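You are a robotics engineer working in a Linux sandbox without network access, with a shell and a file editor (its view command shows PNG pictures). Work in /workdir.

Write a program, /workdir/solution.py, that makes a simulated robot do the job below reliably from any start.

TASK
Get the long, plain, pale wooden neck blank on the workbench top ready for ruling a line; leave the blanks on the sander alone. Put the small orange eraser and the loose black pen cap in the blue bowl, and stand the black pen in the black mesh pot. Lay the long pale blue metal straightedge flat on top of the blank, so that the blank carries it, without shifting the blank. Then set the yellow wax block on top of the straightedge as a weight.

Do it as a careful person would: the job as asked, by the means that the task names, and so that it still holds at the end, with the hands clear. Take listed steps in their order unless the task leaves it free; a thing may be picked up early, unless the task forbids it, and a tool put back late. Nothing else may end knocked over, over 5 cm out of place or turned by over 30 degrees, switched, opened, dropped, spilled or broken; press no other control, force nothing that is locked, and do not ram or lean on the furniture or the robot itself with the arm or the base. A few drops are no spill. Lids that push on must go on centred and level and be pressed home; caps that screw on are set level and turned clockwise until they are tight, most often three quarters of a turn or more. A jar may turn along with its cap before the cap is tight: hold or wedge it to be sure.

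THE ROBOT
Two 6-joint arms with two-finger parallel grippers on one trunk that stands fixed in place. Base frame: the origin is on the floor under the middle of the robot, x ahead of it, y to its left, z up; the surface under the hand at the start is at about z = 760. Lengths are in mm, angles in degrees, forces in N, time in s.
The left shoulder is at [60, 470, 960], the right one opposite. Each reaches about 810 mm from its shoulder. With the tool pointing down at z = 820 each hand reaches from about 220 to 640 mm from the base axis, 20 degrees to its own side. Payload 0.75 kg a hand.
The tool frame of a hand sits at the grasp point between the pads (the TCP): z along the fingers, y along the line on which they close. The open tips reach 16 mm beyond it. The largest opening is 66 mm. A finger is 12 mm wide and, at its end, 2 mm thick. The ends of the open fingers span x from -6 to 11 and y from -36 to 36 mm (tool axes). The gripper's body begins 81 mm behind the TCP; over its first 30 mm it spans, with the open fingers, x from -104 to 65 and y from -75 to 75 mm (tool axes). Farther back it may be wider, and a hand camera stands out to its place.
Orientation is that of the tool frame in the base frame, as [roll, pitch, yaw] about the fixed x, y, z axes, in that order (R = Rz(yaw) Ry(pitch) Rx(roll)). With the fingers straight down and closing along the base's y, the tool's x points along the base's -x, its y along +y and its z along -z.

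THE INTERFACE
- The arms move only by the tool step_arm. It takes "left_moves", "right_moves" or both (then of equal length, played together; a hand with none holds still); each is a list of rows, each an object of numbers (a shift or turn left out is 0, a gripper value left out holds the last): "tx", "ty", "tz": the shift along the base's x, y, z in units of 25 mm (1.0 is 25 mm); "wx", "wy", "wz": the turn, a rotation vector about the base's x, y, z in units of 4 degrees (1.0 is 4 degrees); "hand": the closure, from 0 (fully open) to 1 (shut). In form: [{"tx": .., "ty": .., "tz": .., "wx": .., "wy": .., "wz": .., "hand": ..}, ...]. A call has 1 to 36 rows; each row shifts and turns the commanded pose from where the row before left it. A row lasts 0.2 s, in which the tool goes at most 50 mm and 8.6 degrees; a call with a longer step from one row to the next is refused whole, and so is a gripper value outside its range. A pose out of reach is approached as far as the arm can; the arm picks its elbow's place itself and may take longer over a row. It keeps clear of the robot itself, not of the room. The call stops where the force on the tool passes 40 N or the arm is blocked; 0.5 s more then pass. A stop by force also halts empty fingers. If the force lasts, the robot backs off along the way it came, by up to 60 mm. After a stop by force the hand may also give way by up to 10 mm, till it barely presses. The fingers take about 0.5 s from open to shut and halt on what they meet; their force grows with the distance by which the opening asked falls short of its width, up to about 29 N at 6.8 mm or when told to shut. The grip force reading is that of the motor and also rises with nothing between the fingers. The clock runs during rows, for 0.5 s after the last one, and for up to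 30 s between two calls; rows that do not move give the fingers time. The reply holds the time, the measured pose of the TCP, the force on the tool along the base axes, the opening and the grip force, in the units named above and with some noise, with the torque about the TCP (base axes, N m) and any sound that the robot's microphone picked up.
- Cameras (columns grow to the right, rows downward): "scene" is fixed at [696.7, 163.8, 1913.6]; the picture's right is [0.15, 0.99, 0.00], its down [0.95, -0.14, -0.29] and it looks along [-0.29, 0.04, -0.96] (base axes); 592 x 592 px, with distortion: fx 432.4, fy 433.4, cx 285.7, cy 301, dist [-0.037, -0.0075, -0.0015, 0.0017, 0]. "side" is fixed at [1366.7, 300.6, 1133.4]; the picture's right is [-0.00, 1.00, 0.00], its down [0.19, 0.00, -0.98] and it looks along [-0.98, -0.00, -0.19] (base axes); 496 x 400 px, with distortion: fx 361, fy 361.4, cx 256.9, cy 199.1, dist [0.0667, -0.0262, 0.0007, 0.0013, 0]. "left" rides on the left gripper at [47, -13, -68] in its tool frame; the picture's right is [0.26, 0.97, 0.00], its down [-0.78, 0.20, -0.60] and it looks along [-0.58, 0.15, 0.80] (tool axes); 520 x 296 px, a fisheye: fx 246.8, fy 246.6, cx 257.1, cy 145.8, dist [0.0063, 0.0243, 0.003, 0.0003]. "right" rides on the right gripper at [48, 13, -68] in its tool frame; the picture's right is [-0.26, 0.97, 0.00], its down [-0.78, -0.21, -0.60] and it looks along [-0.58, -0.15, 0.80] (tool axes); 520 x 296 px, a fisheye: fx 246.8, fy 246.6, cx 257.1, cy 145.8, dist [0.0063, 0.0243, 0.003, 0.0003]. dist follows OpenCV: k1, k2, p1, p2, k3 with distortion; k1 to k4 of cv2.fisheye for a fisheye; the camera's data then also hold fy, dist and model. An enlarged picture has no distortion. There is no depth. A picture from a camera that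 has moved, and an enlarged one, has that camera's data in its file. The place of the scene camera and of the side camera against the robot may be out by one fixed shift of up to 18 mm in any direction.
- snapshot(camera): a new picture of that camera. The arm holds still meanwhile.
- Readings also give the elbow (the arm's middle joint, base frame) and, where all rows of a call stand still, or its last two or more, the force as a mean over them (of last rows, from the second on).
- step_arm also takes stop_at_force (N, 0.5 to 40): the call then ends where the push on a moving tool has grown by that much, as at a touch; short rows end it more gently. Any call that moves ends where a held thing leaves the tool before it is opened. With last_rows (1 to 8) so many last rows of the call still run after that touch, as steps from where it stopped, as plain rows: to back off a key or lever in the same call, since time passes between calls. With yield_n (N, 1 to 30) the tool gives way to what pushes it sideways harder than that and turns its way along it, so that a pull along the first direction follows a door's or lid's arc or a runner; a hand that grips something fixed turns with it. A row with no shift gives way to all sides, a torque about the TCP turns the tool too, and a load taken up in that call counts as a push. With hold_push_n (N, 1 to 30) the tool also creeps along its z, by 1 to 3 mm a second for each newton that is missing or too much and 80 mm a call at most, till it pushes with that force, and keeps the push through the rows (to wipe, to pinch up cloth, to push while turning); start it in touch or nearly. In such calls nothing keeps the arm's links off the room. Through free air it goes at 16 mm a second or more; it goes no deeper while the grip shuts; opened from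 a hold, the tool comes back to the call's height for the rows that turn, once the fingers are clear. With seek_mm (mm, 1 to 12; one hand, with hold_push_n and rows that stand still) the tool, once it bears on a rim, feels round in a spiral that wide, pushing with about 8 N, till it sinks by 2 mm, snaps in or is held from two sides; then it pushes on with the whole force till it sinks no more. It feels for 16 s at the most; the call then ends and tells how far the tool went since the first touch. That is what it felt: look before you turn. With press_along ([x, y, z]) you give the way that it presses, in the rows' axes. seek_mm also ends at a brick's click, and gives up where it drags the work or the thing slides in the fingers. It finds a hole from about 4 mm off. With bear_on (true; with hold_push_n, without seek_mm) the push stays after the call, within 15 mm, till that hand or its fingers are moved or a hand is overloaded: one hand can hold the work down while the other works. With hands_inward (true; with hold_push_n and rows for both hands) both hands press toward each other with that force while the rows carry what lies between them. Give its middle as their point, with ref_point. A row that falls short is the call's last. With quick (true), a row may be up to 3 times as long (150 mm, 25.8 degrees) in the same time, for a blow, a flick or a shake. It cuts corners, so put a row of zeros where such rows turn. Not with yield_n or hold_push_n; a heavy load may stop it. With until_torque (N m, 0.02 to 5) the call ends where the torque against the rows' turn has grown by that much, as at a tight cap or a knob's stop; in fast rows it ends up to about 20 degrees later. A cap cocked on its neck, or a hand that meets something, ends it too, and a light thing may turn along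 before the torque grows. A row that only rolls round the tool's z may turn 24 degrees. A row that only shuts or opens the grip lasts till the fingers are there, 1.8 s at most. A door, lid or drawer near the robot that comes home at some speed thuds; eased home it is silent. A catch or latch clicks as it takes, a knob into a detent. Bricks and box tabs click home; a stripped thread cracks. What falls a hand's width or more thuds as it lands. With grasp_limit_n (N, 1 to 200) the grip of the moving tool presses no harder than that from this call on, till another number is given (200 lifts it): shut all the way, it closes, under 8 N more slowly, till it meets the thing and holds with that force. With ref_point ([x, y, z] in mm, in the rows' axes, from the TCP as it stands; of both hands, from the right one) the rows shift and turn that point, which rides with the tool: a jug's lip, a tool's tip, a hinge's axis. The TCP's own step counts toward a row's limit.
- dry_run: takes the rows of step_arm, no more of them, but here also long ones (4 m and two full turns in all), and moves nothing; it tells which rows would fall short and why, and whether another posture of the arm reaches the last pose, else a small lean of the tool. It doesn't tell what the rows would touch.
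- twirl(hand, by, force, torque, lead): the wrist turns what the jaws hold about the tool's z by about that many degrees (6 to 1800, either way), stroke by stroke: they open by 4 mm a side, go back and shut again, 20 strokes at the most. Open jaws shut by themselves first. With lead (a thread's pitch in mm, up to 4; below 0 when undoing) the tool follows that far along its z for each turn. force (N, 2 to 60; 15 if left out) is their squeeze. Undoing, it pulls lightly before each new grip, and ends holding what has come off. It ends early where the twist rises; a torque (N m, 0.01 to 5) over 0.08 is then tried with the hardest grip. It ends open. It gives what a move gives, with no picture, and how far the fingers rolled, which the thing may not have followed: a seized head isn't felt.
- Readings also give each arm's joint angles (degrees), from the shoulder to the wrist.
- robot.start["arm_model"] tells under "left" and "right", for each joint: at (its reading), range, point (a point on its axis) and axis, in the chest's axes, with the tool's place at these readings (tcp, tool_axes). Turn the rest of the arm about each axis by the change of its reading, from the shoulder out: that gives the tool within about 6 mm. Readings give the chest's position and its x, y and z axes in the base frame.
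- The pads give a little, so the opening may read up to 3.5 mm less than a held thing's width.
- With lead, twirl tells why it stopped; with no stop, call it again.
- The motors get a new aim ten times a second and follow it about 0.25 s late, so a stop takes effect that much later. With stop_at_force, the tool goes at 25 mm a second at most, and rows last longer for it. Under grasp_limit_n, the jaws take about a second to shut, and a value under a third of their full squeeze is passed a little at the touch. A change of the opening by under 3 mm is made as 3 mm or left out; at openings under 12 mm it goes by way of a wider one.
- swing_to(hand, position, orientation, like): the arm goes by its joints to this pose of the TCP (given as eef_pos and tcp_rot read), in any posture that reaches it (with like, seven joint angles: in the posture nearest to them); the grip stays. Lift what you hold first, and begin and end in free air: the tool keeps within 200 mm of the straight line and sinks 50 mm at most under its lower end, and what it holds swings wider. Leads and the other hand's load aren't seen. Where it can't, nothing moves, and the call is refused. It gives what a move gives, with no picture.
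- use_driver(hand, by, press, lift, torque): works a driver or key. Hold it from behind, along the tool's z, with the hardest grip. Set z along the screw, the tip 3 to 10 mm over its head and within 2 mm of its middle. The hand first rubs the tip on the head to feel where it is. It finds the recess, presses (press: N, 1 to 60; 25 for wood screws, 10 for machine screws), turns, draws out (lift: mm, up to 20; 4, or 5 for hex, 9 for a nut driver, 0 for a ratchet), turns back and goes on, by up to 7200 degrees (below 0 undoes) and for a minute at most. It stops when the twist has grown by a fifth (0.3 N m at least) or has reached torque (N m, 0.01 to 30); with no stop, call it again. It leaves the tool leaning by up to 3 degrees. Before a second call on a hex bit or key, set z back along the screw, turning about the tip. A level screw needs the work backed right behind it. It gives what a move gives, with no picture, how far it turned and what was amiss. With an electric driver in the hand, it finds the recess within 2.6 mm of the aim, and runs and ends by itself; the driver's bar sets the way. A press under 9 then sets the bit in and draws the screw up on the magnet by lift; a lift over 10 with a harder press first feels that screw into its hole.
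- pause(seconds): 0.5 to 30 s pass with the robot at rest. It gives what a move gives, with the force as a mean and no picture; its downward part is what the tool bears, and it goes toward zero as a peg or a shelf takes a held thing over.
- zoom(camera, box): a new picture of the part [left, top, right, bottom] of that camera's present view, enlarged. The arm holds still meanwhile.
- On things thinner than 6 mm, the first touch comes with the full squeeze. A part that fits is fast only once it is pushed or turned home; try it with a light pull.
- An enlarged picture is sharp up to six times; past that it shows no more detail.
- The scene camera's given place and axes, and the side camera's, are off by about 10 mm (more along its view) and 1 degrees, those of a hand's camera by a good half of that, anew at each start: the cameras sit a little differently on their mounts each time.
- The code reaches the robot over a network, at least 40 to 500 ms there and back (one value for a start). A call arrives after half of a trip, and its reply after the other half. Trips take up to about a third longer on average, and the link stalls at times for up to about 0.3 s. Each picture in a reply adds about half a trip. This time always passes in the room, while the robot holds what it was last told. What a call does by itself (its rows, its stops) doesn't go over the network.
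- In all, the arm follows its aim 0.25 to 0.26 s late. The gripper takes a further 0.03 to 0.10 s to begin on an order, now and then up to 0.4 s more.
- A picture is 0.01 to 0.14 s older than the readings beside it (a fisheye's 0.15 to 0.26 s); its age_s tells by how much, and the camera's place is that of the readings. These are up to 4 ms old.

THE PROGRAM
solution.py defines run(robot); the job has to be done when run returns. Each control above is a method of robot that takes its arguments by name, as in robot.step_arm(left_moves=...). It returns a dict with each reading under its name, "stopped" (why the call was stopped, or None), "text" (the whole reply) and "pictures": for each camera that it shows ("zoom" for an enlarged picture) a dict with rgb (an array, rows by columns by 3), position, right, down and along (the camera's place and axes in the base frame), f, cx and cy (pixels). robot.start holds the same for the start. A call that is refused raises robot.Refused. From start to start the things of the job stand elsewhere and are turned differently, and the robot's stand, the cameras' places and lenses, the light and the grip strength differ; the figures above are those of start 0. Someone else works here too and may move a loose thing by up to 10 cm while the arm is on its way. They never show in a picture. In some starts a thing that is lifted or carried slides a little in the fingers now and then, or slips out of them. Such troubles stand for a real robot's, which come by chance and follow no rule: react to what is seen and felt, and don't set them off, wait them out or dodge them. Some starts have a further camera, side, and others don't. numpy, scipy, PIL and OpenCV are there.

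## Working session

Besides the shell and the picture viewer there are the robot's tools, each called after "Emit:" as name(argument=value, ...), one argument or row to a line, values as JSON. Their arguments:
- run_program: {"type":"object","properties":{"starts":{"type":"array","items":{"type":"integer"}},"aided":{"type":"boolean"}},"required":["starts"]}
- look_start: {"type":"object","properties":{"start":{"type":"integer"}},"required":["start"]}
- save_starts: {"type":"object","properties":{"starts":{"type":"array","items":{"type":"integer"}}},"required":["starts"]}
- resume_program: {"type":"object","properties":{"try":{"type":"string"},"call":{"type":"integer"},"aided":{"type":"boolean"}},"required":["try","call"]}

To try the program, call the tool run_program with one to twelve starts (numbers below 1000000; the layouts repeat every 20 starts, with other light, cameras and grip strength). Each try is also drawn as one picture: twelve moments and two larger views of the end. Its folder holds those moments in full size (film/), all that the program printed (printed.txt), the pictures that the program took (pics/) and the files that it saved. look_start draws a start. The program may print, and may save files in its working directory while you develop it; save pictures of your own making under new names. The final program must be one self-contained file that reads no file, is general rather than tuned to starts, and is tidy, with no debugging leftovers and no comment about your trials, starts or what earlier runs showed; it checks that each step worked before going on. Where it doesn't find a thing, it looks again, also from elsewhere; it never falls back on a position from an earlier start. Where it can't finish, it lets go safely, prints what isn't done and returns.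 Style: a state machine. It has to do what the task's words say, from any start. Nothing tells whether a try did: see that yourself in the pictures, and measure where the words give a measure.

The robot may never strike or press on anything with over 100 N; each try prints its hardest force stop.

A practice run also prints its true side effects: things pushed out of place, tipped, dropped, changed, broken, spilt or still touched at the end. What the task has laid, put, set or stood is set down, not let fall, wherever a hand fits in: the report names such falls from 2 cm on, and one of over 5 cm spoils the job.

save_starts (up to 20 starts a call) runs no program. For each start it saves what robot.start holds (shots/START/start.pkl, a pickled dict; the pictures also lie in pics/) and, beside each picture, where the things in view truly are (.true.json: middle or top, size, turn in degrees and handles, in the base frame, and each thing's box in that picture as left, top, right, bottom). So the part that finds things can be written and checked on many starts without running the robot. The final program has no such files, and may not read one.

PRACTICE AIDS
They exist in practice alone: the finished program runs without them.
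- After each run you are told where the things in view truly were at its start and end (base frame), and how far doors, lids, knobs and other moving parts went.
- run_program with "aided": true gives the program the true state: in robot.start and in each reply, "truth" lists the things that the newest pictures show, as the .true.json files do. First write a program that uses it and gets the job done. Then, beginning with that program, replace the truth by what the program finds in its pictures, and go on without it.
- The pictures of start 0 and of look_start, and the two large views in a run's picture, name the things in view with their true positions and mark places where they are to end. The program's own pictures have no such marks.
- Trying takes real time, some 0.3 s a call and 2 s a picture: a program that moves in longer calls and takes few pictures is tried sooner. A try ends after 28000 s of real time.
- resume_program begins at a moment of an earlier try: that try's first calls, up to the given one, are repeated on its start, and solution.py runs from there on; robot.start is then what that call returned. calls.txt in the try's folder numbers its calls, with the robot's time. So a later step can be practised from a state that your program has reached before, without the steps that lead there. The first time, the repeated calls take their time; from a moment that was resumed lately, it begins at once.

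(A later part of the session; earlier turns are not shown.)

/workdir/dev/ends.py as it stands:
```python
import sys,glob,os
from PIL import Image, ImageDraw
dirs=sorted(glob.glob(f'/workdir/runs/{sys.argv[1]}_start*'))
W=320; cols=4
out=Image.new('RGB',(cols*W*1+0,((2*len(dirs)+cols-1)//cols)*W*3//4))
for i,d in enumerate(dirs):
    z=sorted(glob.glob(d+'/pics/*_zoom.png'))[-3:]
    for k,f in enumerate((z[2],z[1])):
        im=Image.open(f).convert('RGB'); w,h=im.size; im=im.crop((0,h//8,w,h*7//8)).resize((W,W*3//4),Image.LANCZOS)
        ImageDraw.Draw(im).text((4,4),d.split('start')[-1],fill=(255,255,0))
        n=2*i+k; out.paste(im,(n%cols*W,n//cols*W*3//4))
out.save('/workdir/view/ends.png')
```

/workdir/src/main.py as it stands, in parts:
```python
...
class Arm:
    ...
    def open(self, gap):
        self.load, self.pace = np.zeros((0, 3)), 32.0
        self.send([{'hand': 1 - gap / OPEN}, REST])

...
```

View /workdir/view/ends.png

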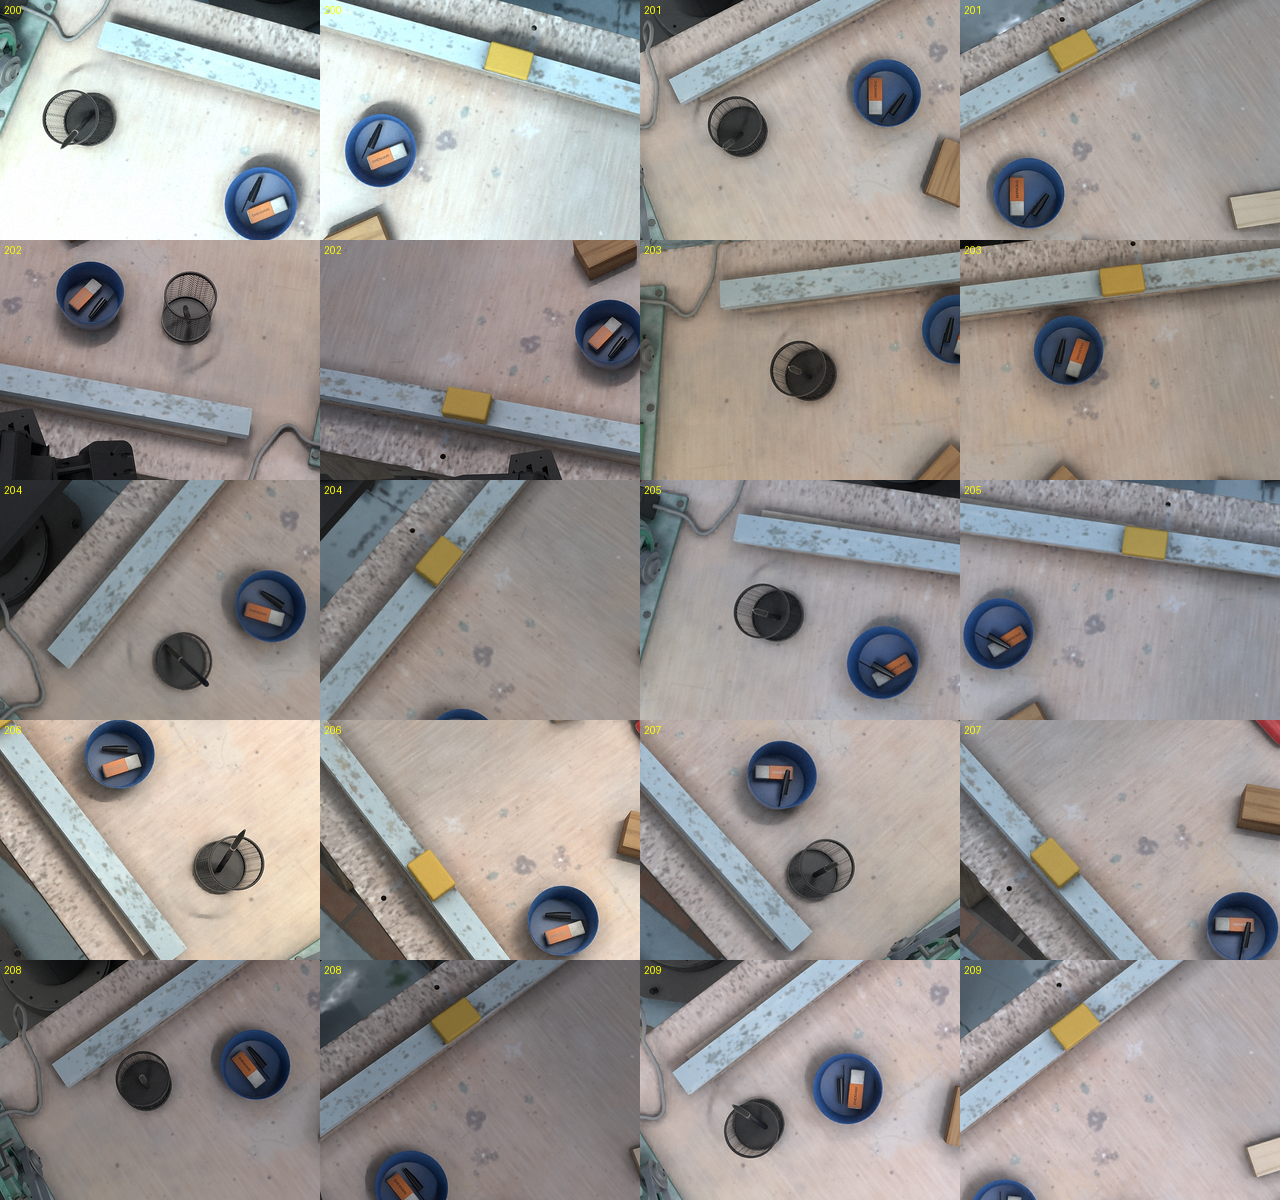

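Emit:
run_program(
  starts=[210,211,212,213,214,215,216,217,218,219],
)

```text
start 210: the program ran to its end; ended at 381 s after 190 calls; force stops 0; side effects: none; picture: runs/017_start210/film.png
truly, at the start (base frame, mm): eraser middle [348.0, 261.0, 788.0], turned 0.0 degrees; parts bowl middle [488.0, 244.0, 785.0], turned 142.0 degrees; pen cap middle [344.0, 8.0, 787.0], turned -87.0 degrees; ballpoint pen middle [338.0, 130.0, 786.0], turned 1.0 degrees; pen pot middle [509.0, 69.0, 809.0], turned -123.0 degrees; straightedge middle [278.0, 450.0, 771.0], turned -90.0 degrees; long neck blank middle [350.0, 380.0, 771.0], turned -90.0 degrees; wax block middle [513.0, 449.0, 771.0], turned 90.0 degrees; disc table middle [582.0, -380.0, 976.0], turned to 0.0 degrees (shut 0.0, open 45.0); rough neck blank middle [441.0, -242.0, 1045.0], turned -4.0 degrees; tracking knob middle [231.0, -307.0, 995.0], turned to -0.0 degrees (shut -270.0, open 270.0); shaped neck middle [441.0, -239.0, 1085.0], turned -4.0 degrees; sanding disc middle [590.0, -257.0, 995.0], turned to -0.0 degrees (shut 0.0, open 360.0); idler roller middle [217.0, -223.0, 995.0], slid to 0.0 (shut 0.0, open 6.0); belt tension lever middle [447.0, -163.0, 997.0], turned to 0.0 degrees (shut 0.0, open 60.0); sander switch middle [300.0, -241.0, 796.0], turned to -0.0 degrees (shut 0.0, open 50.0)
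truly, at the end (base frame, mm): eraser middle [484.0, 230.0, 770.0], turned -23.0 degrees; parts bowl middle [488.0, 244.0, 785.0], turned 142.0 degrees; pen cap middle [501.0, 255.0, 769.0], turned -119.0 degrees; ballpoint pen middle [519.0, 90.0, 831.0], turned -1.0 degrees; pen pot middle [509.0, 69.0, 809.0], turned -123.0 degrees; straightedge middle [352.0, 451.0, 793.0], turned -90.0 degrees; long neck blank middle [350.0, 380.0, 771.0], turned -90.0 degrees; wax block middle [355.0, 414.0, 815.0], turned 91.0 degrees; disc table middle [582.0, -380.0, 976.0], turned to 0.0 degrees (shut 0.0, open 45.0); rough neck blank middle [441.0, -242.0, 1045.0], turned -4.0 degrees; tracking knob middle [231.0, -307.0, 995.0], turned to -0.0 degrees (shut -270.0, open 270.0); shaped neck middle [441.0, -239.0, 1085.0], turned -4.0 degrees; sanding disc middle [590.0, -257.0, 995.0], turned to -0.0 degrees (shut 0.0, open 360.0); idler roller middle [217.0, -223.0, 995.0], slid to 0.0 (shut 0.0, open 6.0); belt tension lever middle [447.0, -163.0, 997.0], turned to 0.0 degrees (shut 0.0, open 60.0); sander switch middle [300.0, -241.0, 796.0], turned to -0.0 degrees (shut 0.0, open 50.0)
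truly, parts that move: disc table turns from 0 (shut) to 45 (open) degrees: 0 at the start, 0 to 0 on the way, 0 at the end; tracking knob turns from -270 (shut) to 270 (open) degrees: -0 at the start, -0 to -0 on the way, -0 at the end; sanding disc turns from 0 (shut) to 360 (open) degrees: -0 at the start, -0 to -0 on the way, -0 at the end; idler roller slides from 0 (shut) to 6 (open) mm: 0 at the start, 0 to 0 on the way, 0 at the end; belt tension lever turns from 0 (shut) to 60 (open) degrees: 0 at the start, 0 to 0 on the way, 0 at the end; sander switch turns from 0 (shut) to 50 (open) degrees: -0 at the start, -0 to -0 on the way, -0 at the end; motor pulley turns from 0 (shut) to 360 (open) degrees: -0 at the start, -0 to -0 on the way, -0 at the end; bar clamp screw turns from -1800 (shut) to 1710 (open) degrees: 0 at the start, 0 to 0 on the way, 0 at the end
All steps are done.

start 211: the program ran to its end; ended at 433 s after 198 calls; force stops 0; side effects: none; picture: runs/017_start211/film.png
truly, at the start (base frame, mm): eraser middle [398.0, 211.0, 788.0], turned 0.0 degrees; parts bowl middle [577.0, 182.0, 785.0], turned -179.0 degrees; pen cap middle [394.0, -42.0, 787.0], turned -87.0 degrees; ballpoint pen middle [388.0, 80.0, 786.0], turned 1.0 degrees; pen pot middle [511.0, -96.0, 809.0], turned -160.0 degrees; straightedge middle [328.0, 400.0, 771.0], turned -90.0 degrees; long neck blank middle [400.0, 330.0, 771.0], turned -90.0 degrees; wax block middle [513.0, 337.0, 771.0], turned 141.0 degrees; idler roller middle [266.0, -273.0, 995.0], slid to 0.0 (shut 0.0, open 6.0); belt tension lever middle [497.0, -213.0, 997.0], turned to 0.0 degrees (shut 0.0, open 60.0); sander cord middle [333.0, -149.0, 754.0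]; shaped neck middle [491.0, -289.0, 1085.0], turned -4.0 degrees; motor pulley middle [496.0, -209.0, 853.0], turned to -0.0 degrees (shut 0.0, open 360.0); rough neck blank middle [491.0, -292.0, 1045.0], turned -4.0 degrees; sander plug middle [300.0, -130.0, 685.0], turned -90.0 degrees; sander switch middle [350.0, -291.0, 796.0], turned to -0.0 degrees (shut 0.0, open 50.0)
truly, at the end (base frame, mm): eraser middle [582.0, 186.0, 770.0], turned -52.0 degrees; parts bowl middle [572.0, 178.0, 785.0], turned -177.0 degrees; pen cap middle [564.0, 163.0, 770.0], turned -144.0 degrees; ballpoint pen middle [508.0, -94.0, 834.0], turned 133.0 degrees; pen pot middle [511.0, -96.0, 809.0], turned -160.0 degrees; straightedge middle [394.0, 399.0, 793.0], turned -90.0 degrees; long neck blank middle [400.0, 330.0, 771.0], turned -90.0 degrees; wax block middle [394.0, 361.0, 815.0], turned 90.0 degrees; idler roller middle [266.0, -273.0, 995.0], slid to 0.0 (shut 0.0, open 6.0); shaped neck middle [491.0, -289.0, 1085.0], turned -4.0 degrees; belt tension lever middle [497.0, -213.0, 997.0], turned to 0.0 degrees (shut 0.0, open 60.0); rough neck blank middle [491.0, -292.0, 1045.0], turned -4.0 degrees
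truly, parts that move: idler roller slides from 0 (shut) to 6 (open) mm: 0 at the start, 0 to 0 on the way, 0 at the end; belt tension lever turns from 0 (shut) to 60 (open) degrees: 0 at the start, 0 to 0 on the way, 0 at the end; motor pulley turns from 0 (shut) to 360 (open) degrees: -0 at the start, -0 to -0 on the way, -0 at the end; sander switch turns from 0 (shut) to 50 (open) degrees: -0 at the start, -0 to -0 on the way, -0 at the end; bar clamp pad slides from -20 (shut) to 19 (open) mm: 0 at the start, 0 to 0 on the way, 0 at the end; bar clamp screw turns from -1800 (shut) to 1710 (open) degrees: 0 at the start, 0 to 0 on the way, 0 at the end; bar clamp jaw slides from -29 (shut) to 133 (open) mm: 0 at the start, 0 to 0 on the way, 0 at the end; sanding disc turns from 0 (shut) to 360 (open) degrees: -0 at the start, -0 to -0 on the way, -0 at the end
CARRY: a move was stopped: stopped in row 14 (left hand): the held thing left the tool; the commanded pose is now the measured one
All steps are done.

start 212: the program ran to its end; ended at 442 s after 196 calls; force stops 0; side effects: none; picture: runs/017_start212/film.png
truly, at the start (base frame, mm): eraser middle [398.0, 211.0, 788.0], turned 0.0 degrees; parts bowl middle [578.0, 169.0, 785.0], turned -73.0 degrees; pen cap middle [394.0, -42.0, 787.0], turned -87.0 degrees; ballpoint pen middle [388.0, 80.0, 786.0], turned 1.0 degrees; pen pot middle [506.0, -91.0, 809.0], turned -17.0 degrees; straightedge middle [328.0, 400.0, 771.0], turned -90.0 degrees; long neck blank middle [400.0, 330.0, 771.0], turned -90.0 degrees; wax block middle [546.0, 425.0, 771.0], turned -162.0 degrees; tracking knob middle [281.0, -357.0, 995.0], turned to -0.0 degrees (shut -270.0, open 270.0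); shaped neck middle [491.0, -289.0, 1085.0], turned -4.0 degrees; rough neck blank middle [491.0, -292.0, 1045.0], turned -4.0 degrees; idler roller middle [267.0, -273.0, 995.0], slid to 0.0 (shut 0.0, open 6.0); disc table middle [632.0, -430.0, 976.0], turned to 0.0 degrees (shut 0.0, open 45.0); belt tension lever middle [497.0, -213.0, 997.0], turned to 0.0 degrees (shut 0.0, open 60.0); sanding disc middle [640.0, -307.0, 995.0], turned to -0.0 degrees (shut 0.0, open 360.0); sander switch middle [350.0, -291.0, 796.0], turned to -0.0 degrees (shut 0.0, open 50.0)
truly, at the end (base frame, mm): eraser middle [591.0, 166.0, 770.0], turned 101.0 degrees; parts bowl middle [578.0, 169.0, 785.0], turned -73.0 degrees; pen cap middle [559.0, 150.0, 773.0], turned 74.0 degrees; ballpoint pen middle [504.0, -91.0, 834.0], turned 173.0 degrees; pen pot middle [506.0, -91.0, 809.0], turned -17.0 degrees; straightedge middle [402.0, 401.0, 793.0], turned -90.0 degrees; long neck blank middle [400.0, 330.0, 771.0], turned -90.0 degrees; wax block middle [406.0, 365.0, 815.0], turned 90.0 degrees; tracking knob middle [281.0, -357.0, 995.0], turned to -0.0 degrees (shut -270.0, open 270.0); shaped neck middle [491.0, -289.0, 1085.0], turned -4.0 degrees; rough neck blank middle [491.0, -292.0, 1045.0], turned -4.0 degrees; idler roller middle [267.0, -273.0, 995.0], slid to 0.0 (shut 0.0, open 6.0); disc table middle [632.0, -430.0, 976.0], turned to 0.0 degrees (shut 0.0, open 45.0); belt tension lever middle [497.0, -213.0, 997.0], turned to 0.0 degrees (shut 0.0, open 60.0); sanding disc middle [640.0, -307.0, 995.0], turned to -0.0 degrees (shut 0.0, open 360.0); sander switch middle [350.0, -291.0, 796.0], turned to -0.0 degrees (shut 0.0, open 50.0)
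truly, parts that move: tracking knob turns from -270 (shut) to 270 (open) degrees: -0 at the start, -0 to -0 on the way, -0 at the end; idler roller slides from 0 (shut) to 6 (open) mm: 0 at the start, 0 to 0 on the way, 0 at the end; disc table turns from 0 (shut) to 45 (open) degrees: 0 at the start, 0 to 0 on the way, 0 at the end; belt tension lever turns from 0 (shut) to 60 (open) degrees: 0 at the start, 0 to 0 on the way, 0 at the end; sanding disc turns from 0 (shut) to 360 (open) degrees: -0 at the start, -0 to -0 on the way, -0 at the end; sander switch turns from 0 (shut) to 50 (open) degrees: -0 at the start, -0 to -0 on the way, -0 at the end; motor pulley turns from 0 (shut) to 360 (open) degrees: -0 at the start, -0 to -0 on the way, -0 at the end
All steps are done.

start 213: the program ran to its end; ended at 427 s after 199 calls; force stops 0; side effects: none; picture: runs/017_start213/film.png
truly, at the start (base frame, mm): eraser middle [398.0, 211.0, 788.0], turned 0.0 degrees; parts bowl middle [535.0, 170.0, 785.0], turned -51.0 degrees; pen cap middle [394.0, -42.0, 787.0], turned -87.0 degrees; ballpoint pen middle [388.0, 80.0, 786.0], turned 1.0 degrees; pen pot middle [518.0, -15.0, 809.0], turned -54.0 degrees; straightedge middle [328.0, 400.0, 771.0], turned -90.0 degrees; long neck blank middle [400.0, 330.0, 771.0], turned -90.0 degrees; wax block middle [532.0, 434.0, 771.0], turned 12.0 degrees; tracking knob middle [281.0, -357.0, 995.0], turned to -0.0 degrees (shut -270.0, open 270.0); shaped neck middle [491.0, -289.0, 1085.0], turned -4.0 degrees; rough neck blank middle [491.0, -292.0, 1045.0], turned -4.0 degrees; idler roller middle [267.0, -273.0, 995.0], slid to 0.0 (shut 0.0, open 6.0); disc table middle [632.0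, -430.0, 976.0], turned to 0.0 degrees (shut 0.0, open 45.0); belt tension lever middle [497.0, -213.0, 997.0], turned to 0.0 degrees (shut 0.0, open 60.0); sanding disc middle [640.0, -307.0, 995.0], turned to -0.0 degrees (shut 0.0, open 360.0); sander switch middle [350.0, -291.0, 796.0], turned to -0.0 degrees (shut 0.0, open 50.0)
truly, at the end (base frame, mm): eraser middle [533.0, 156.0, 770.0], turned 1.0 degrees; parts bowl middle [536.0, 169.0, 785.0], turned -51.0 degrees; pen cap middle [549.0, 183.0, 770.0], turned -117.0 degrees; ballpoint pen middle [517.0, -20.0, 834.0], turned 174.0 degrees; pen pot middle [518.0, -15.0, 809.0], turned -54.0 degrees; straightedge middle [400.0, 399.0, 793.0], turned -90.0 degrees; long neck blank middle [400.0, 330.0, 771.0], turned -90.0 degrees; wax block middle [400.0, 365.0, 815.0], turned -90.0 degrees; tracking knob middle [281.0, -357.0, 995.0], turned to -0.0 degrees (shut -270.0, open 270.0); shaped neck middle [491.0, -289.0, 1085.0], turned -4.0 degrees; rough neck blank middle [491.0, -292.0, 1045.0], turned -4.0 degrees; idler roller middle [267.0, -273.0, 995.0], slid to 0.0 (shut 0.0, open 6.0); disc table middle [632.0, -430.0, 976.0], turned to 0.0 degrees (shut 0.0, open 45.0); belt tension lever middle [497.0, -213.0, 997.0], turned to 0.0 degrees (shut 0.0, open 60.0); sanding disc middle [640.0, -307.0, 995.0], turned to -0.0 degrees (shut 0.0, open 360.0); sander switch middle [350.0, -291.0, 796.0], turned to -0.0 degrees (shut 0.0, open 50.0)
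truly, parts that move: tracking knob turns from -270 (shut) to 270 (open) degrees: -0 at the start, -0 to -0 on the way, -0 at the end; idler roller slides from 0 (shut) to 6 (open) mm: 0 at the start, 0 to 0 on the way, 0 at the end; disc table turns from 0 (shut) to 45 (open) degrees: 0 at the start, 0 to 0 on the way, 0 at the end; belt tension lever turns from 0 (shut) to 60 (open) degrees: 0 at the start, 0 to 0 on the way, 0 at the end; sanding disc turns from 0 (shut) to 360 (open) degrees: -0 at the start, -0 to -0 on the way, -0 at the end; sander switch turns from 0 (shut) to 50 (open) degrees: -0 at the start, -0 to -0 on the way, -0 at the end; motor pulley turns from 0 (shut) to 360 (open) degrees: -0 at the start, -0 to -0 on the way, -0 at the end
All steps are done.

start 214: the program ran to its end; ended at 430 s after 192 calls; force stops 0; side effects: none; picture: runs/017_start214/film.png
truly, at the start (base frame, mm): eraser middle [398.0, 211.0, 788.0], turned 0.0 degrees; parts bowl middle [487.0, 160.0, 785.0], turned -90.0 degrees; pen cap middle [394.0, -42.0, 787.0], turned -87.0 degrees; ballpoint pen middle [388.0, 80.0, 786.0], turned 1.0 degrees; pen pot middle [571.0, 31.0, 809.0], turned -146.0 degrees; straightedge middle [328.0, 400.0, 771.0], turned -90.0 degrees; long neck blank middle [400.0, 330.0, 771.0], turned -90.0 degrees; wax block middle [532.0, 280.0, 771.0], turned -9.0 degrees; idler roller middle [267.0, -273.0, 995.0], slid to 0.0 (shut 0.0, open 6.0); belt tension lever middle [497.0, -213.0, 997.0], turned to 0.0 degrees (shut 0.0, open 60.0); sander cord middle [333.0, -149.0, 754.0]; shaped neck middle [491.0, -289.0, 1085.0], turned -4.0 degrees; motor pulley middle [496.0, -209.0, 853.0], turned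 to -0.0 degrees (shut 0.0, open 360.0); rough neck blank middle [491.0, -292.0, 1045.0], turned -4.0 degrees; sander plug middle [300.0, -130.0, 685.0], turned -90.0 degrees; sander switch middle [350.0, -291.0, 796.0], turned to -0.0 degrees (shut 0.0, open 50.0)
truly, at the end (base frame, mm): eraser middle [492.0, 146.0, 770.0], turned -4.0 degrees; parts bowl middle [491.0, 160.0, 785.0], turned -93.0 degrees; pen cap middle [503.0, 171.0, 769.0], turned -110.0 degrees; ballpoint pen middle [572.0, 35.0, 834.0], turned -173.0 degrees; pen pot middle [571.0, 31.0, 809.0], turned -146.0 degrees; straightedge middle [400.0, 400.0, 793.0], turned -90.0 degrees; long neck blank middle [400.0, 330.0, 771.0], turned -90.0 degrees; wax block middle [399.0, 362.0, 815.0], turned -90.0 degrees; idler roller middle [267.0, -273.0, 995.0], slid to 0.0 (shut 0.0, open 6.0); shaped neck middle [491.0, -289.0, 1085.0], turned -4.0 degrees; belt tension lever middle [497.0, -213.0, 997.0], turned to 0.0 degrees (shut 0.0, open 60.0); rough neck blank middle [491.0, -292.0, 1045.0], turned -4.0 degrees
truly, parts that move: idler roller slides from 0 (shut) to 6 (open) mm: 0 at the start, 0 to 0 on the way, 0 at the end; belt tension lever turns from 0 (shut) to 60 (open) degrees: 0 at the start, 0 to 0 on the way, 0 at the end; motor pulley turns from 0 (shut) to 360 (open) degrees: -0 at the start, -0 to -0 on the way, -0 at the end; sander switch turns from 0 (shut) to 50 (open) degrees: -0 at the start, -0 to -0 on the way, -0 at the end; bar clamp screw turns from -1800 (shut) to 1710 (open) degrees: 0 at the start, 0 to 0 on the way, 0 at the end; bar clamp pad slides from -20 (shut) to 19 (open) mm: 0 at the start, 0 to 0 on the way, 0 at the end; bar clamp jaw slides from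 -29 (shut) to 133 (open) mm: 0 at the start, 0 to 0 on the way, 0 at the end; sanding disc turns from 0 (shut) to 360 (open) degrees: -0 at the start, -0 to -0 on the way, -0 at the end
All steps are done.

start 215: the program ran to its end; ended at 431 s after 194 calls; force stops 0; side effects: none; picture: runs/017_start215/film.png
truly, at the start (base frame, mm): eraser middle [398.0, 211.0, 788.0], turned 0.0 degrees; parts bowl middle [519.0, 143.0, 785.0], turned 81.0 degrees; pen cap middle [394.0, -42.0, 787.0], turned -87.0 degrees; ballpoint pen middle [388.0, 80.0, 786.0], turned 1.0 degrees; pen pot middle [568.0, -7.0, 809.0], turned -142.0 degrees; straightedge middle [328.0, 400.0, 771.0], turned -90.0 degrees; long neck blank middle [400.0, 330.0, 771.0], turned -90.0 degrees; wax block middle [528.0, 339.0, 771.0], turned 51.0 degrees; tracking knob middle [281.0, -357.0, 995.0], turned to -0.0 degrees (shut -270.0, open 270.0); shaped neck middle [491.0, -289.0, 1085.0], turned -4.0 degrees; rough neck blank middle [491.0, -292.0, 1045.0], turned -4.0 degrees; idler roller middle [267.0, -273.0, 995.0], slid to 0.0 (shut 0.0, open 6.0); disc table middle [632.0, -430.0, 976.0], turned to 0.0 degrees (shut 0.0, open 45.0); belt tension lever middle [497.0, -213.0, 997.0], turned to 0.0 degrees (shut 0.0, open 60.0); sanding disc middle [640.0, -307.0, 995.0], turned to -0.0 degrees (shut 0.0, open 360.0); sander switch middle [350.0, -291.0, 796.0], turned to -0.0 degrees (shut 0.0, open 50.0)
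truly, at the end (base frame, mm): eraser middle [537.0, 148.0, 770.0], turned -52.0 degrees; parts bowl middle [524.0, 136.0, 785.0], turned 83.0 degrees; pen cap middle [526.0, 121.0, 769.0], turned -119.0 degrees; ballpoint pen middle [552.0, 6.0, 831.0], turned -179.0 degrees; pen pot middle [568.0, -7.0, 809.0], turned -142.0 degrees; straightedge middle [403.0, 400.0, 793.0], turned -90.0 degrees; long neck blank middle [400.0, 330.0, 771.0], turned -90.0 degrees; wax block middle [406.0, 363.0, 815.0], turned -90.0 degrees; tracking knob middle [281.0, -357.0, 995.0], turned to -0.0 degrees (shut -270.0, open 270.0); shaped neck middle [491.0, -289.0, 1085.0], turned -4.0 degrees; rough neck blank middle [491.0, -292.0, 1045.0], turned -4.0 degrees; idler roller middle [267.0, -273.0, 995.0], slid to 0.0 (shut 0.0, open 6.0); disc table middle [632.0, -430.0, 976.0], turned to 0.0 degrees (shut 0.0, open 45.0); belt tension lever middle [497.0, -213.0, 997.0], turned to 0.0 degrees (shut 0.0, open 60.0); sanding disc middle [640.0, -307.0, 995.0], turned to -0.0 degrees (shut 0.0, open 360.0); sander switch middle [350.0, -291.0, 796.0], turned to -0.0 degrees (shut 0.0, open 50.0)
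truly, parts that move: tracking knob turns from -270 (shut) to 270 (open) degrees: -0 at the start, -0 to -0 on the way, -0 at the end; idler roller slides from 0 (shut) to 6 (open) mm: 0 at the start, 0 to 0 on the way, 0 at the end; disc table turns from 0 (shut) to 45 (open) degrees: 0 at the start, 0 to 0 on the way, 0 at the end; belt tension lever turns from 0 (shut) to 60 (open) degrees: 0 at the start, 0 to 0 on the way, 0 at the end; sanding disc turns from 0 (shut) to 360 (open) degrees: -0 at the start, -0 to -0 on the way, -0 at the end; sander switch turns from 0 (shut) to 50 (open) degrees: -0 at the start, -0 to -0 on the way, -0 at the end; motor pulley turns from 0 (shut) to 360 (open) degrees: -0 at the start, -0 to -0 on the way, -0 at the end
All steps are done.

start 216: the program ran to its end; ended at 424 s after 189 calls; force stops 0; side effects: none; picture: runs/017_start216/film.png
truly, at the start (base frame, mm): eraser middle [398.0, 211.0, 788.0], turned 0.0 degrees; parts bowl middle [533.0, 197.0, 785.0], turned -101.0 degrees; pen cap middle [394.0, -42.0, 787.0], turned -87.0 degrees; ballpoint pen middle [388.0, 80.0, 786.0], turned 1.0 degrees; pen pot middle [562.0, 47.0, 809.0], turned 165.0 degrees; straightedge middle [328.0, 400.0, 771.0], turned -90.0 degrees; long neck blank middle [400.0, 330.0, 771.0], turned -90.0 degrees; wax block middle [552.0, 400.0, 771.0], turned 163.0 degrees; tracking knob middle [281.0, -357.0, 995.0], turned to -0.0 degrees (shut -270.0, open 270.0); shaped neck middle [491.0, -289.0, 1085.0], turned -4.0 degrees; rough neck blank middle [491.0, -292.0, 1045.0], turned -4.0 degrees; idler roller middle [267.0, -273.0, 995.0], slid to 0.0 (shut 0.0, open 6.0); disc table middle [632.0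, -430.0, 976.0], turned to 0.0 degrees (shut 0.0, open 45.0); belt tension lever middle [497.0, -213.0, 997.0], turned to 0.0 degrees (shut 0.0, open 60.0); sanding disc middle [640.0, -307.0, 995.0], turned to -0.0 degrees (shut 0.0, open 360.0); sander switch middle [350.0, -291.0, 796.0], turned to -0.0 degrees (shut 0.0, open 50.0)
truly, at the end (base frame, mm): eraser middle [535.0, 184.0, 770.0], turned -8.0 degrees; parts bowl middle [535.0, 199.0, 785.0], turned -103.0 degrees; pen cap middle [546.0, 212.0, 769.0], turned -114.0 degrees; ballpoint pen middle [556.0, 42.0, 834.0], turned -178.0 degrees; pen pot middle [562.0, 47.0, 809.0], turned 165.0 degrees; straightedge middle [400.0, 401.0, 793.0], turned -90.0 degrees; long neck blank middle [400.0, 330.0, 771.0], turned -90.0 degrees; wax block middle [400.0, 366.0, 815.0], turned 90.0 degrees; tracking knob middle [281.0, -357.0, 995.0], turned to -0.0 degrees (shut -270.0, open 270.0); shaped neck middle [491.0, -289.0, 1085.0], turned -4.0 degrees; rough neck blank middle [491.0, -292.0, 1045.0], turned -4.0 degrees; idler roller middle [267.0, -273.0, 995.0], slid to 0.0 (shut 0.0, open 6.0); disc table middle [632.0, -430.0, 976.0], turned to 0.0 degrees (shut 0.0, open 45.0); belt tension lever middle [497.0, -213.0, 997.0], turned to 0.0 degrees (shut 0.0, open 60.0); sanding disc middle [640.0, -307.0, 995.0], turned to -0.0 degrees (shut 0.0, open 360.0); sander switch middle [350.0, -291.0, 796.0], turned to -0.0 degrees (shut 0.0, open 50.0)
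truly, parts that move: tracking knob turns from -270 (shut) to 270 (open) degrees: -0 at the start, -0 to -0 on the way, -0 at the end; idler roller slides from 0 (shut) to 6 (open) mm: 0 at the start, 0 to 0 on the way, 0 at the end; disc table turns from 0 (shut) to 45 (open) degrees: 0 at the start, 0 to 0 on the way, 0 at the end; belt tension lever turns from 0 (shut) to 60 (open) degrees: 0 at the start, 0 to 0 on the way, 0 at the end; sanding disc turns from 0 (shut) to 360 (open) degrees: -0 at the start, -0 to -0 on the way, -0 at the end; sander switch turns from 0 (shut) to 50 (open) degrees: -0 at the start, -0 to -0 on the way, -0 at the end; motor pulley turns from 0 (shut) to 360 (open) degrees: -0 at the start, -0 to -0 on the way, -0 at the end
All steps are done.

start 217: the program ran to its end; ended at 466 s after 214 calls; force stops 0; side effects: none; picture: runs/017_start217/film.png
truly, at the start (base frame, mm): eraser middle [398.0, 211.0, 788.0], turned 0.0 degrees; parts bowl middle [522.0, 155.0, 785.0], turned 6.0 degrees; pen cap middle [394.0, -42.0, 787.0], turned -87.0 degrees; ballpoint pen middle [388.0, 80.0, 786.0], turned 1.0 degrees; pen pot middle [533.0, -80.0, 809.0], turned 102.0 degrees; straightedge middle [328.0, 400.0, 771.0], turned -90.0 degrees; long neck blank middle [400.0, 330.0, 771.0], turned -90.0 degrees; wax block middle [572.0, 377.0, 771.0], turned 141.0 degrees; tracking knob middle [281.0, -357.0, 995.0], turned to -0.0 degrees (shut -270.0, open 270.0); shaped neck middle [491.0, -289.0, 1085.0], turned -4.0 degrees; rough neck blank middle [491.0, -292.0, 1045.0], turned -4.0 degrees; idler roller middle [267.0, -273.0, 995.0], slid to 0.0 (shut 0.0, open 6.0); disc table middle [632.0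, -430.0, 976.0], turned to 0.0 degrees (shut 0.0, open 45.0); belt tension lever middle [497.0, -213.0, 997.0], turned to 0.0 degrees (shut 0.0, open 60.0); sanding disc middle [640.0, -307.0, 995.0], turned to -0.0 degrees (shut 0.0, open 360.0); sander switch middle [350.0, -291.0, 796.0], turned to -0.0 degrees (shut 0.0, open 50.0)
truly, at the end (base frame, mm): eraser middle [524.0, 138.0, 770.0], turned -1.0 degrees; parts bowl middle [524.0, 154.0, 785.0], turned 5.0 degrees; pen cap middle [541.0, 164.0, 769.0], turned -116.0 degrees; ballpoint pen middle [519.0, -64.0, 831.0], turned 166.0 degrees; pen pot middle [533.0, -80.0, 809.0], turned 102.0 degrees; straightedge middle [404.0, 401.0, 793.0], turned -90.0 degrees; long neck blank middle [400.0, 330.0, 771.0], turned -90.0 degrees; wax block middle [408.0, 366.0, 815.0], turned 90.0 degrees; tracking knob middle [281.0, -357.0, 995.0], turned to -0.0 degrees (shut -270.0, open 270.0); shaped neck middle [491.0, -289.0, 1085.0], turned -4.0 degrees; rough neck blank middle [491.0, -292.0, 1045.0], turned -4.0 degrees; idler roller middle [267.0, -273.0, 995.0], slid to 0.0 (shut 0.0, open 6.0); disc table middle [632.0, -430.0, 976.0], turned to 0.0 degrees (shut 0.0, open 45.0); belt tension lever middle [497.0, -213.0, 997.0], turned to 0.0 degrees (shut 0.0, open 60.0); sanding disc middle [640.0, -307.0, 995.0], turned to -0.0 degrees (shut 0.0, open 360.0); sander switch middle [350.0, -291.0, 796.0], turned to -0.0 degrees (shut 0.0, open 50.0)
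truly, parts that move: tracking knob turns from -270 (shut) to 270 (open) degrees: -0 at the start, -0 to -0 on the way, -0 at the end; idler roller slides from 0 (shut) to 6 (open) mm: 0 at the start, 0 to 0 on the way, 0 at the end; disc table turns from 0 (shut) to 45 (open) degrees: 0 at the start, 0 to 0 on the way, 0 at the end; belt tension lever turns from 0 (shut) to 60 (open) degrees: 0 at the start, 0 to 0 on the way, 0 at the end; sanding disc turns from 0 (shut) to 360 (open) degrees: -0 at the start, -0 to -0 on the way, -0 at the end; sander switch turns from 0 (shut) to 50 (open) degrees: -0 at the start, -0 to -0 on the way, -0 at the end; motor pulley turns from 0 (shut) to 360 (open) degrees: -0 at the start, -0 to -0 on the way, -0 at the end; bar clamp screw turns from -1800 (shut) to 1710 (open) degrees: 0 at the start, 0 to 0 on the way, 0 at the end
GRASP: the fingers shut to 0 mm, which is not the width of the wax block
All steps are done.

start 218: the program ran to its end; ended at 427 s after 203 calls; force stops 0; side effects: none; picture: runs/017_start218/film.png
truly, at the start (base frame, mm): eraser middle [398.0, 211.0, 788.0], turned 0.0 degrees; parts bowl middle [527.0, 188.0, 785.0], turned -69.0 degrees; pen cap middle [394.0, -42.0, 787.0], turned -87.0 degrees; ballpoint pen middle [388.0, 80.0, 786.0], turned 1.0 degrees; pen pot middle [502.0, 5.0, 809.0], turned -64.0 degrees; straightedge middle [328.0, 400.0, 771.0], turned -90.0 degrees; long neck blank middle [400.0, 330.0, 771.0], turned -90.0 degrees; wax block middle [513.0, 348.0, 771.0], turned 107.0 degrees; idler roller middle [266.0, -273.0, 995.0], slid to 0.0 (shut 0.0, open 6.0); belt tension lever middle [497.0, -213.0, 997.0], turned to 0.0 degrees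 (shut 0.0, open 60.0); sander cord middle [333.0, -149.0, 754.0]; shaped neck middle [491.0, -289.0, 1085.0], turned -4.0 degrees; motor pulley middle [496.0, -209.0, 853.0], turned to -0.0 degrees (shut 0.0, open 360.0); rough neck blank middle [491.0, -292.0, 1045.0], turned -4.0 degrees; sander plug middle [300.0, -130.0, 685.0], turned -90.0 degrees; sander switch middle [350.0, -291.0, 796.0], turned to -0.0 degrees (shut 0.0, open 50.0)
truly, at the end (base frame, mm): eraser middle [541.0, 186.0, 770.0], turned -74.0 degrees; parts bowl middle [527.0, 186.0, 785.0], turned -68.0 degrees; pen cap middle [519.0, 171.0, 770.0], turned -138.0 degrees; ballpoint pen middle [506.0, 3.0, 834.0], turned 179.0 degrees; pen pot middle [502.0, 5.0, 809.0], turned -64.0 degrees; straightedge middle [402.0, 398.0, 793.0], turned -90.0 degrees; long neck blank middle [400.0, 330.0, 771.0], turned -90.0 degrees; wax block middle [401.0, 360.0, 815.0], turned 89.0 degrees; idler roller middle [266.0, -273.0, 995.0], slid to 0.0 (shut 0.0, open 6.0); shaped neck middle [491.0, -289.0, 1085.0], turned -4.0 degrees; belt tension lever middle [497.0, -213.0, 997.0], turned to 0.0 degrees (shut 0.0, open 60.0); rough neck blank middle [491.0, -292.0, 1045.0], turned -4.0 degrees; sander cord middle [333.0, -149.0, 754.0]
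truly, parts that move: idler roller slides from 0 (shut) to 6 (open) mm: 0 at the start, 0 to 0 on the way, 0 at the end; belt tension lever turns from 0 (shut) to 60 (open) degrees: 0 at the start, 0 to 0 on the way, 0 at the end; motor pulley turns from 0 (shut) to 360 (open) degrees: -0 at the start, -0 to -0 on the way, -0 at the end; sander switch turns from 0 (shut) to 50 (open) degrees: -0 at the start, -0 to -0 on the way, -0 at the end; bar clamp pad slides from -20 (shut) to 19 (open) mm: 0 at the start, 0 to 0 on the way, 0 at the end; bar clamp screw turns from -1800 (shut) to 1710 (open) degrees: 0 at the start, 0 to 0 on the way, 0 at the end; bar clamp jaw slides from -29 (shut) to 133 (open) mm: 0 at the start, 0 to 0 on the way, 0 at the end; sanding disc turns from 0 (shut) to 360 (open) degrees: -0 at the start, -0 to -0 on the way, -0 at the end
All steps are done.

start 219: the program ran to its end; ended at 433 s after 200 calls; force stops 0; side effects: none; picture: runs/017_start219/film.png
truly, at the start (base frame, mm): eraser middle [398.0, 211.0, 788.0], turned 0.0 degrees; parts bowl middle [524.0, 160.0, 785.0], turned -23.0 degrees; pen cap middle [394.0, -42.0, 787.0], turned -87.0 degrees; ballpoint pen middle [388.0, 80.0, 786.0], turned 1.0 degrees; pen pot middle [544.0, -70.0, 809.0], turned -158.0 degrees; straightedge middle [328.0, 400.0, 771.0], turned -90.0 degrees; long neck blank middle [400.0, 330.0, 771.0], turned -90.0 degrees; wax block middle [567.0, 408.0, 771.0], turned -80.0 degrees; tracking knob middle [281.0, -357.0, 995.0], turned to -0.0 degrees (shut -270.0, open 270.0); shaped neck middle [491.0, -289.0, 1085.0], turned -4.0 degrees; rough neck blank middle [491.0, -292.0, 1045.0], turned -4.0 degrees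; idler roller middle [267.0, -273.0, 995.0], slid to 0.0 (shut 0.0, open 6.0); disc table middle [632.0, -430.0, 976.0], turned to 0.0 degrees (shut 0.0, open 45.0); belt tension lever middle [497.0, -213.0, 997.0], turned to 0.0 degrees (shut 0.0, open 60.0); sanding disc middle [640.0, -307.0, 995.0], turned to -0.0 degrees (shut 0.0, open 360.0); sander switch middle [350.0, -291.0, 796.0], turned to -0.0 degrees (shut 0.0, open 50.0)
truly, at the end (base frame, mm): eraser middle [523.0, 143.0, 770.0], turned 4.0 degrees; parts bowl middle [524.0, 158.0, 785.0], turned -24.0 degrees; pen cap middle [538.0, 171.0, 769.0], turned -109.0 degrees; ballpoint pen middle [539.0, -70.0, 834.0], turned 173.0 degrees; pen pot middle [544.0, -70.0, 809.0], turned -158.0 degrees; straightedge middle [403.0, 400.0, 793.0], turned -90.0 degrees; long neck blank middle [400.0, 330.0, 771.0], turned -90.0 degrees; wax block middle [405.0, 365.0, 815.0], turned -90.0 degrees; tracking knob middle [281.0, -357.0, 995.0], turned to -0.0 degrees (shut -270.0, open 270.0); shaped neck middle [491.0, -289.0, 1085.0], turned -4.0 degrees; rough neck blank middle [491.0, -292.0, 1045.0], turned -4.0 degrees; idler roller middle [267.0, -273.0, 995.0], slid to 0.0 (shut 0.0, open 6.0); disc table middle [632.0, -430.0, 976.0], turned to 0.0 degrees (shut 0.0, open 45.0); belt tension lever middle [497.0, -213.0, 997.0], turned to 0.0 degrees (shut 0.0, open 60.0); sanding disc middle [640.0, -307.0, 995.0], turned to -0.0 degrees (shut 0.0, open 360.0); sander switch middle [350.0, -291.0, 796.0], turned to -0.0 degrees (shut 0.0, open 50.0)
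truly, parts that move: tracking knob turns from -270 (shut) to 270 (open) degrees: -0 at the start, -0 to -0 on the way, -0 at the end; idler roller slides from 0 (shut) to 6 (open) mm: 0 at the start, 0 to 0 on the way, 0 at the end; disc table turns from 0 (shut) to 45 (open) degrees: 0 at the start, 0 to 0 on the way, 0 at the end; belt tension lever turns from 0 (shut) to 60 (open) degrees: 0 at the start, 0 to 0 on the way, 0 at the end; sanding disc turns from 0 (shut) to 360 (open) degrees: -0 at the start, -0 to -0 on the way, -0 at the end; sander switch turns from 0 (shut) to 50 (open) degrees: -0 at the start, -0 to -0 on the way, -0 at the end; motor pulley turns from 0 (shut) to 360 (open) degrees: -0 at the start, -0 to -0 on the way, -0 at the end; bar clamp screw turns from -1800 (shut) to 1710 (open) degrees: 0 at the start, 0 to 0 on the way, 0 at the end
All steps are done.
```

```bash
cd /workdir; python dev/ends.py 017; head -3 runs/017_start211/calls.txt | cut -c1-200; for s in 016_start205 017_start211 017_start217; do echo $s; ls runs/$s/pics | grep png | tr '\n' ' '; echo; done
```

```text
1 1.1 s pause
2 3.4 s step_arm
3 7.2 s step_arm
016_start205
000_left.png 000_right.png 000_scene.png 000_side.png 004_scene.png 005_scene.png 006_zoom.png 007_zoom.png 008_zoom.png 019_left.png 023_left.png 027_left.png 031_left.png 035_left.png 040_left.png 059_left.png 078_left.png 080_left.png 086_left.png 106_left.png 121_left.png 123_left.png 129_left.png 144_scene.png 145_zoom.png 158_left.png 164_left.png 165_scene.png 178_scene.png 179_zoom.png 180_zoom.png 181_zoom.png 185_left.png 186_scene.png 197_left.png 209_left.png 210_scene.png 215_left.png 228_left.png 229_scene.png 242_left.png 245_scene.png 246_zoom.png 247_zoom.png 248_zoom.png 
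017_start211
000_left.png 000_right.png 000_scene.png 000_side.png 005_scene.png 006_scene.png 007_zoom.png 008_zoom.png 009_zoom.png 020_left.png 024_left.png 028_left.png 032_left.png 036_left.png 041_left.png 058_left.png 079_left.png 082_left.png 088_left.png 109_left.png 124_left.png 126_left.png 133_left.png 150_scene.png 151_zoom.png 170_left.png 176_left.png 177_scene.png 191_scene.png 192_zoom.png 193_zoom.png 194_zoom.png 198_left.png 213_left.png 214_scene.png 224_left.png 227_scene.png 228_zoom.png 229_zoom.png 230_zoom.png 
017_start217
000_left.png 000_right.png 000_scene.png 000_side.png 004_scene.png 005_scene.png 006_zoom.png 007_zoom.png 008_zoom.png 019_left.png 023_left.png 027_left.png 031_left.png 035_left.png 041_left.png 055_left.png 074_left.png 076_left.png 081_left.png 100_left.png 117_left.png 119_left.png 124_left.png 141_scene.png 142_zoom.png 161_left.png 168_left.png 169_scene.png 180_left.png 193_left.png 194_scene.png 198_left.png 209_scene.png 210_zoom.png 211_zoom.png 212_zoom.png 217_left.png 231_left.png 232_scene.png 244_left.png 247_scene.png 248_zoom.png 249_zoom.png 250_zoom.png 
```

View /workdir/view/ends.png

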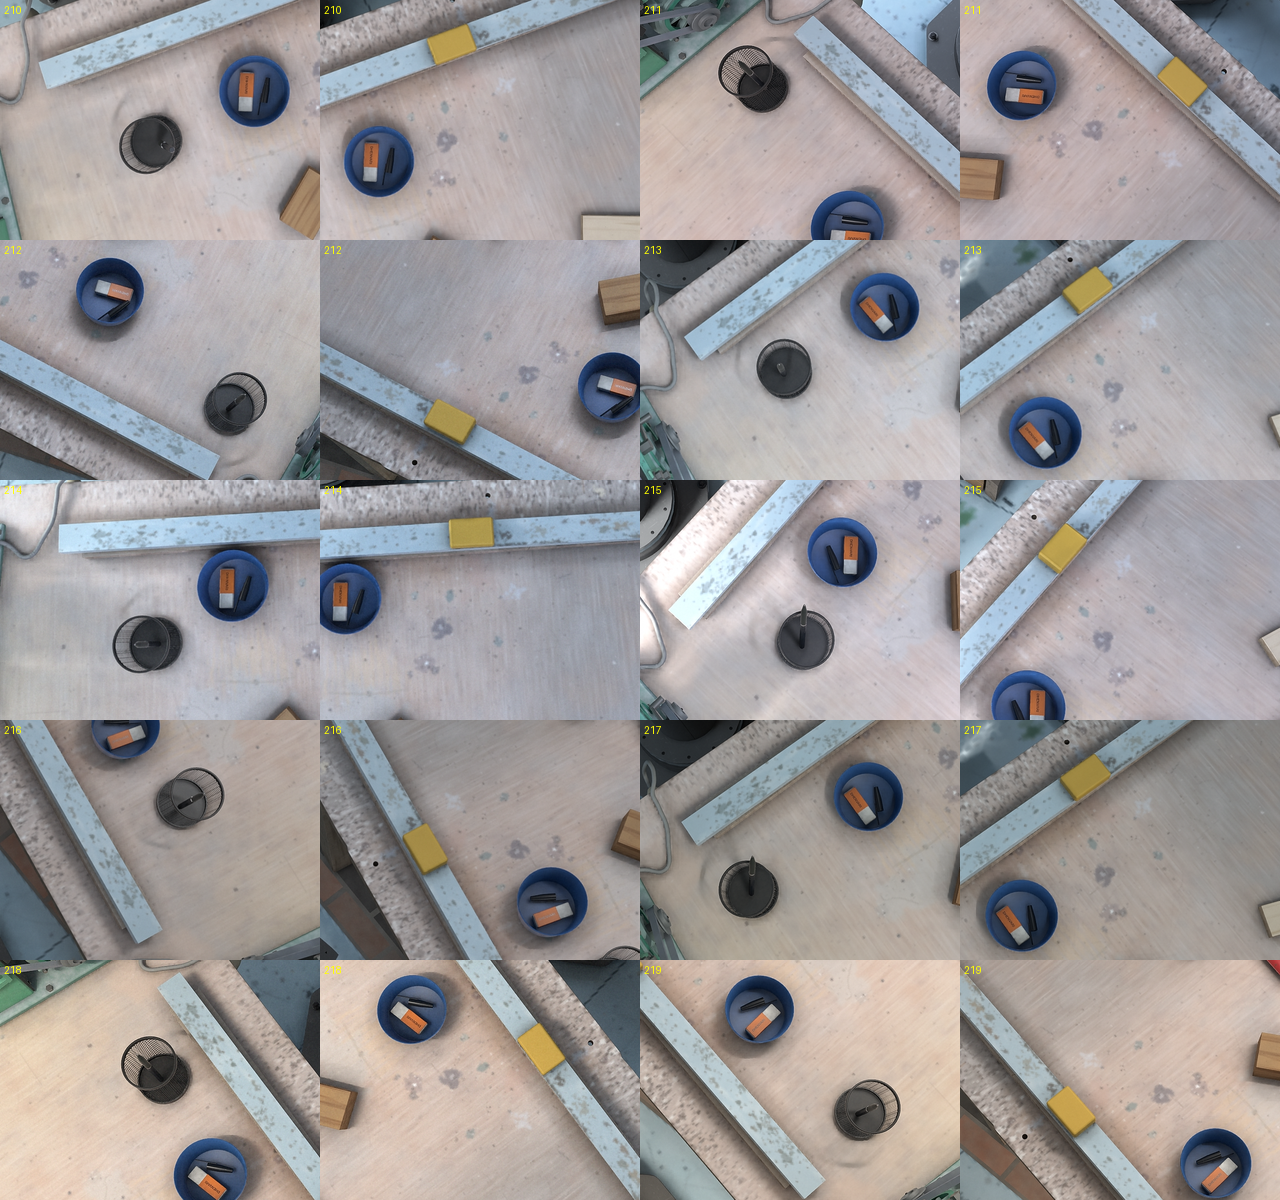

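```bash
cd /workdir; python - <<'EOF'
from PIL import Image, ImageDraw
fs=[('016_start205','007_zoom'),('016_start205','180_zoom'),('017_start211','008_zoom'),('017_start211','193_zoom'),
    ('017_start217','007_zoom'),('017_start217','198_left'),('017_start217','211_zoom'),('017_start217','217_left')]
W=320; out=Image.new('RGB',(4*W,2*W))
for n,(d,f) in enumerate(fs):
    im=Image.open(f'runs/{d}/pics/{f}.png').convert('RGB'); im.thumbnail((W,W),Image.LANCZOS); ImageDraw.Draw(im).text((4,4),d[-3:]+' '+f,fill=(255,0,0)); out.paste(im,(n%4*W,n//4*W))
out.save('view/a.png')
EOF
```

```text
(no output)
```

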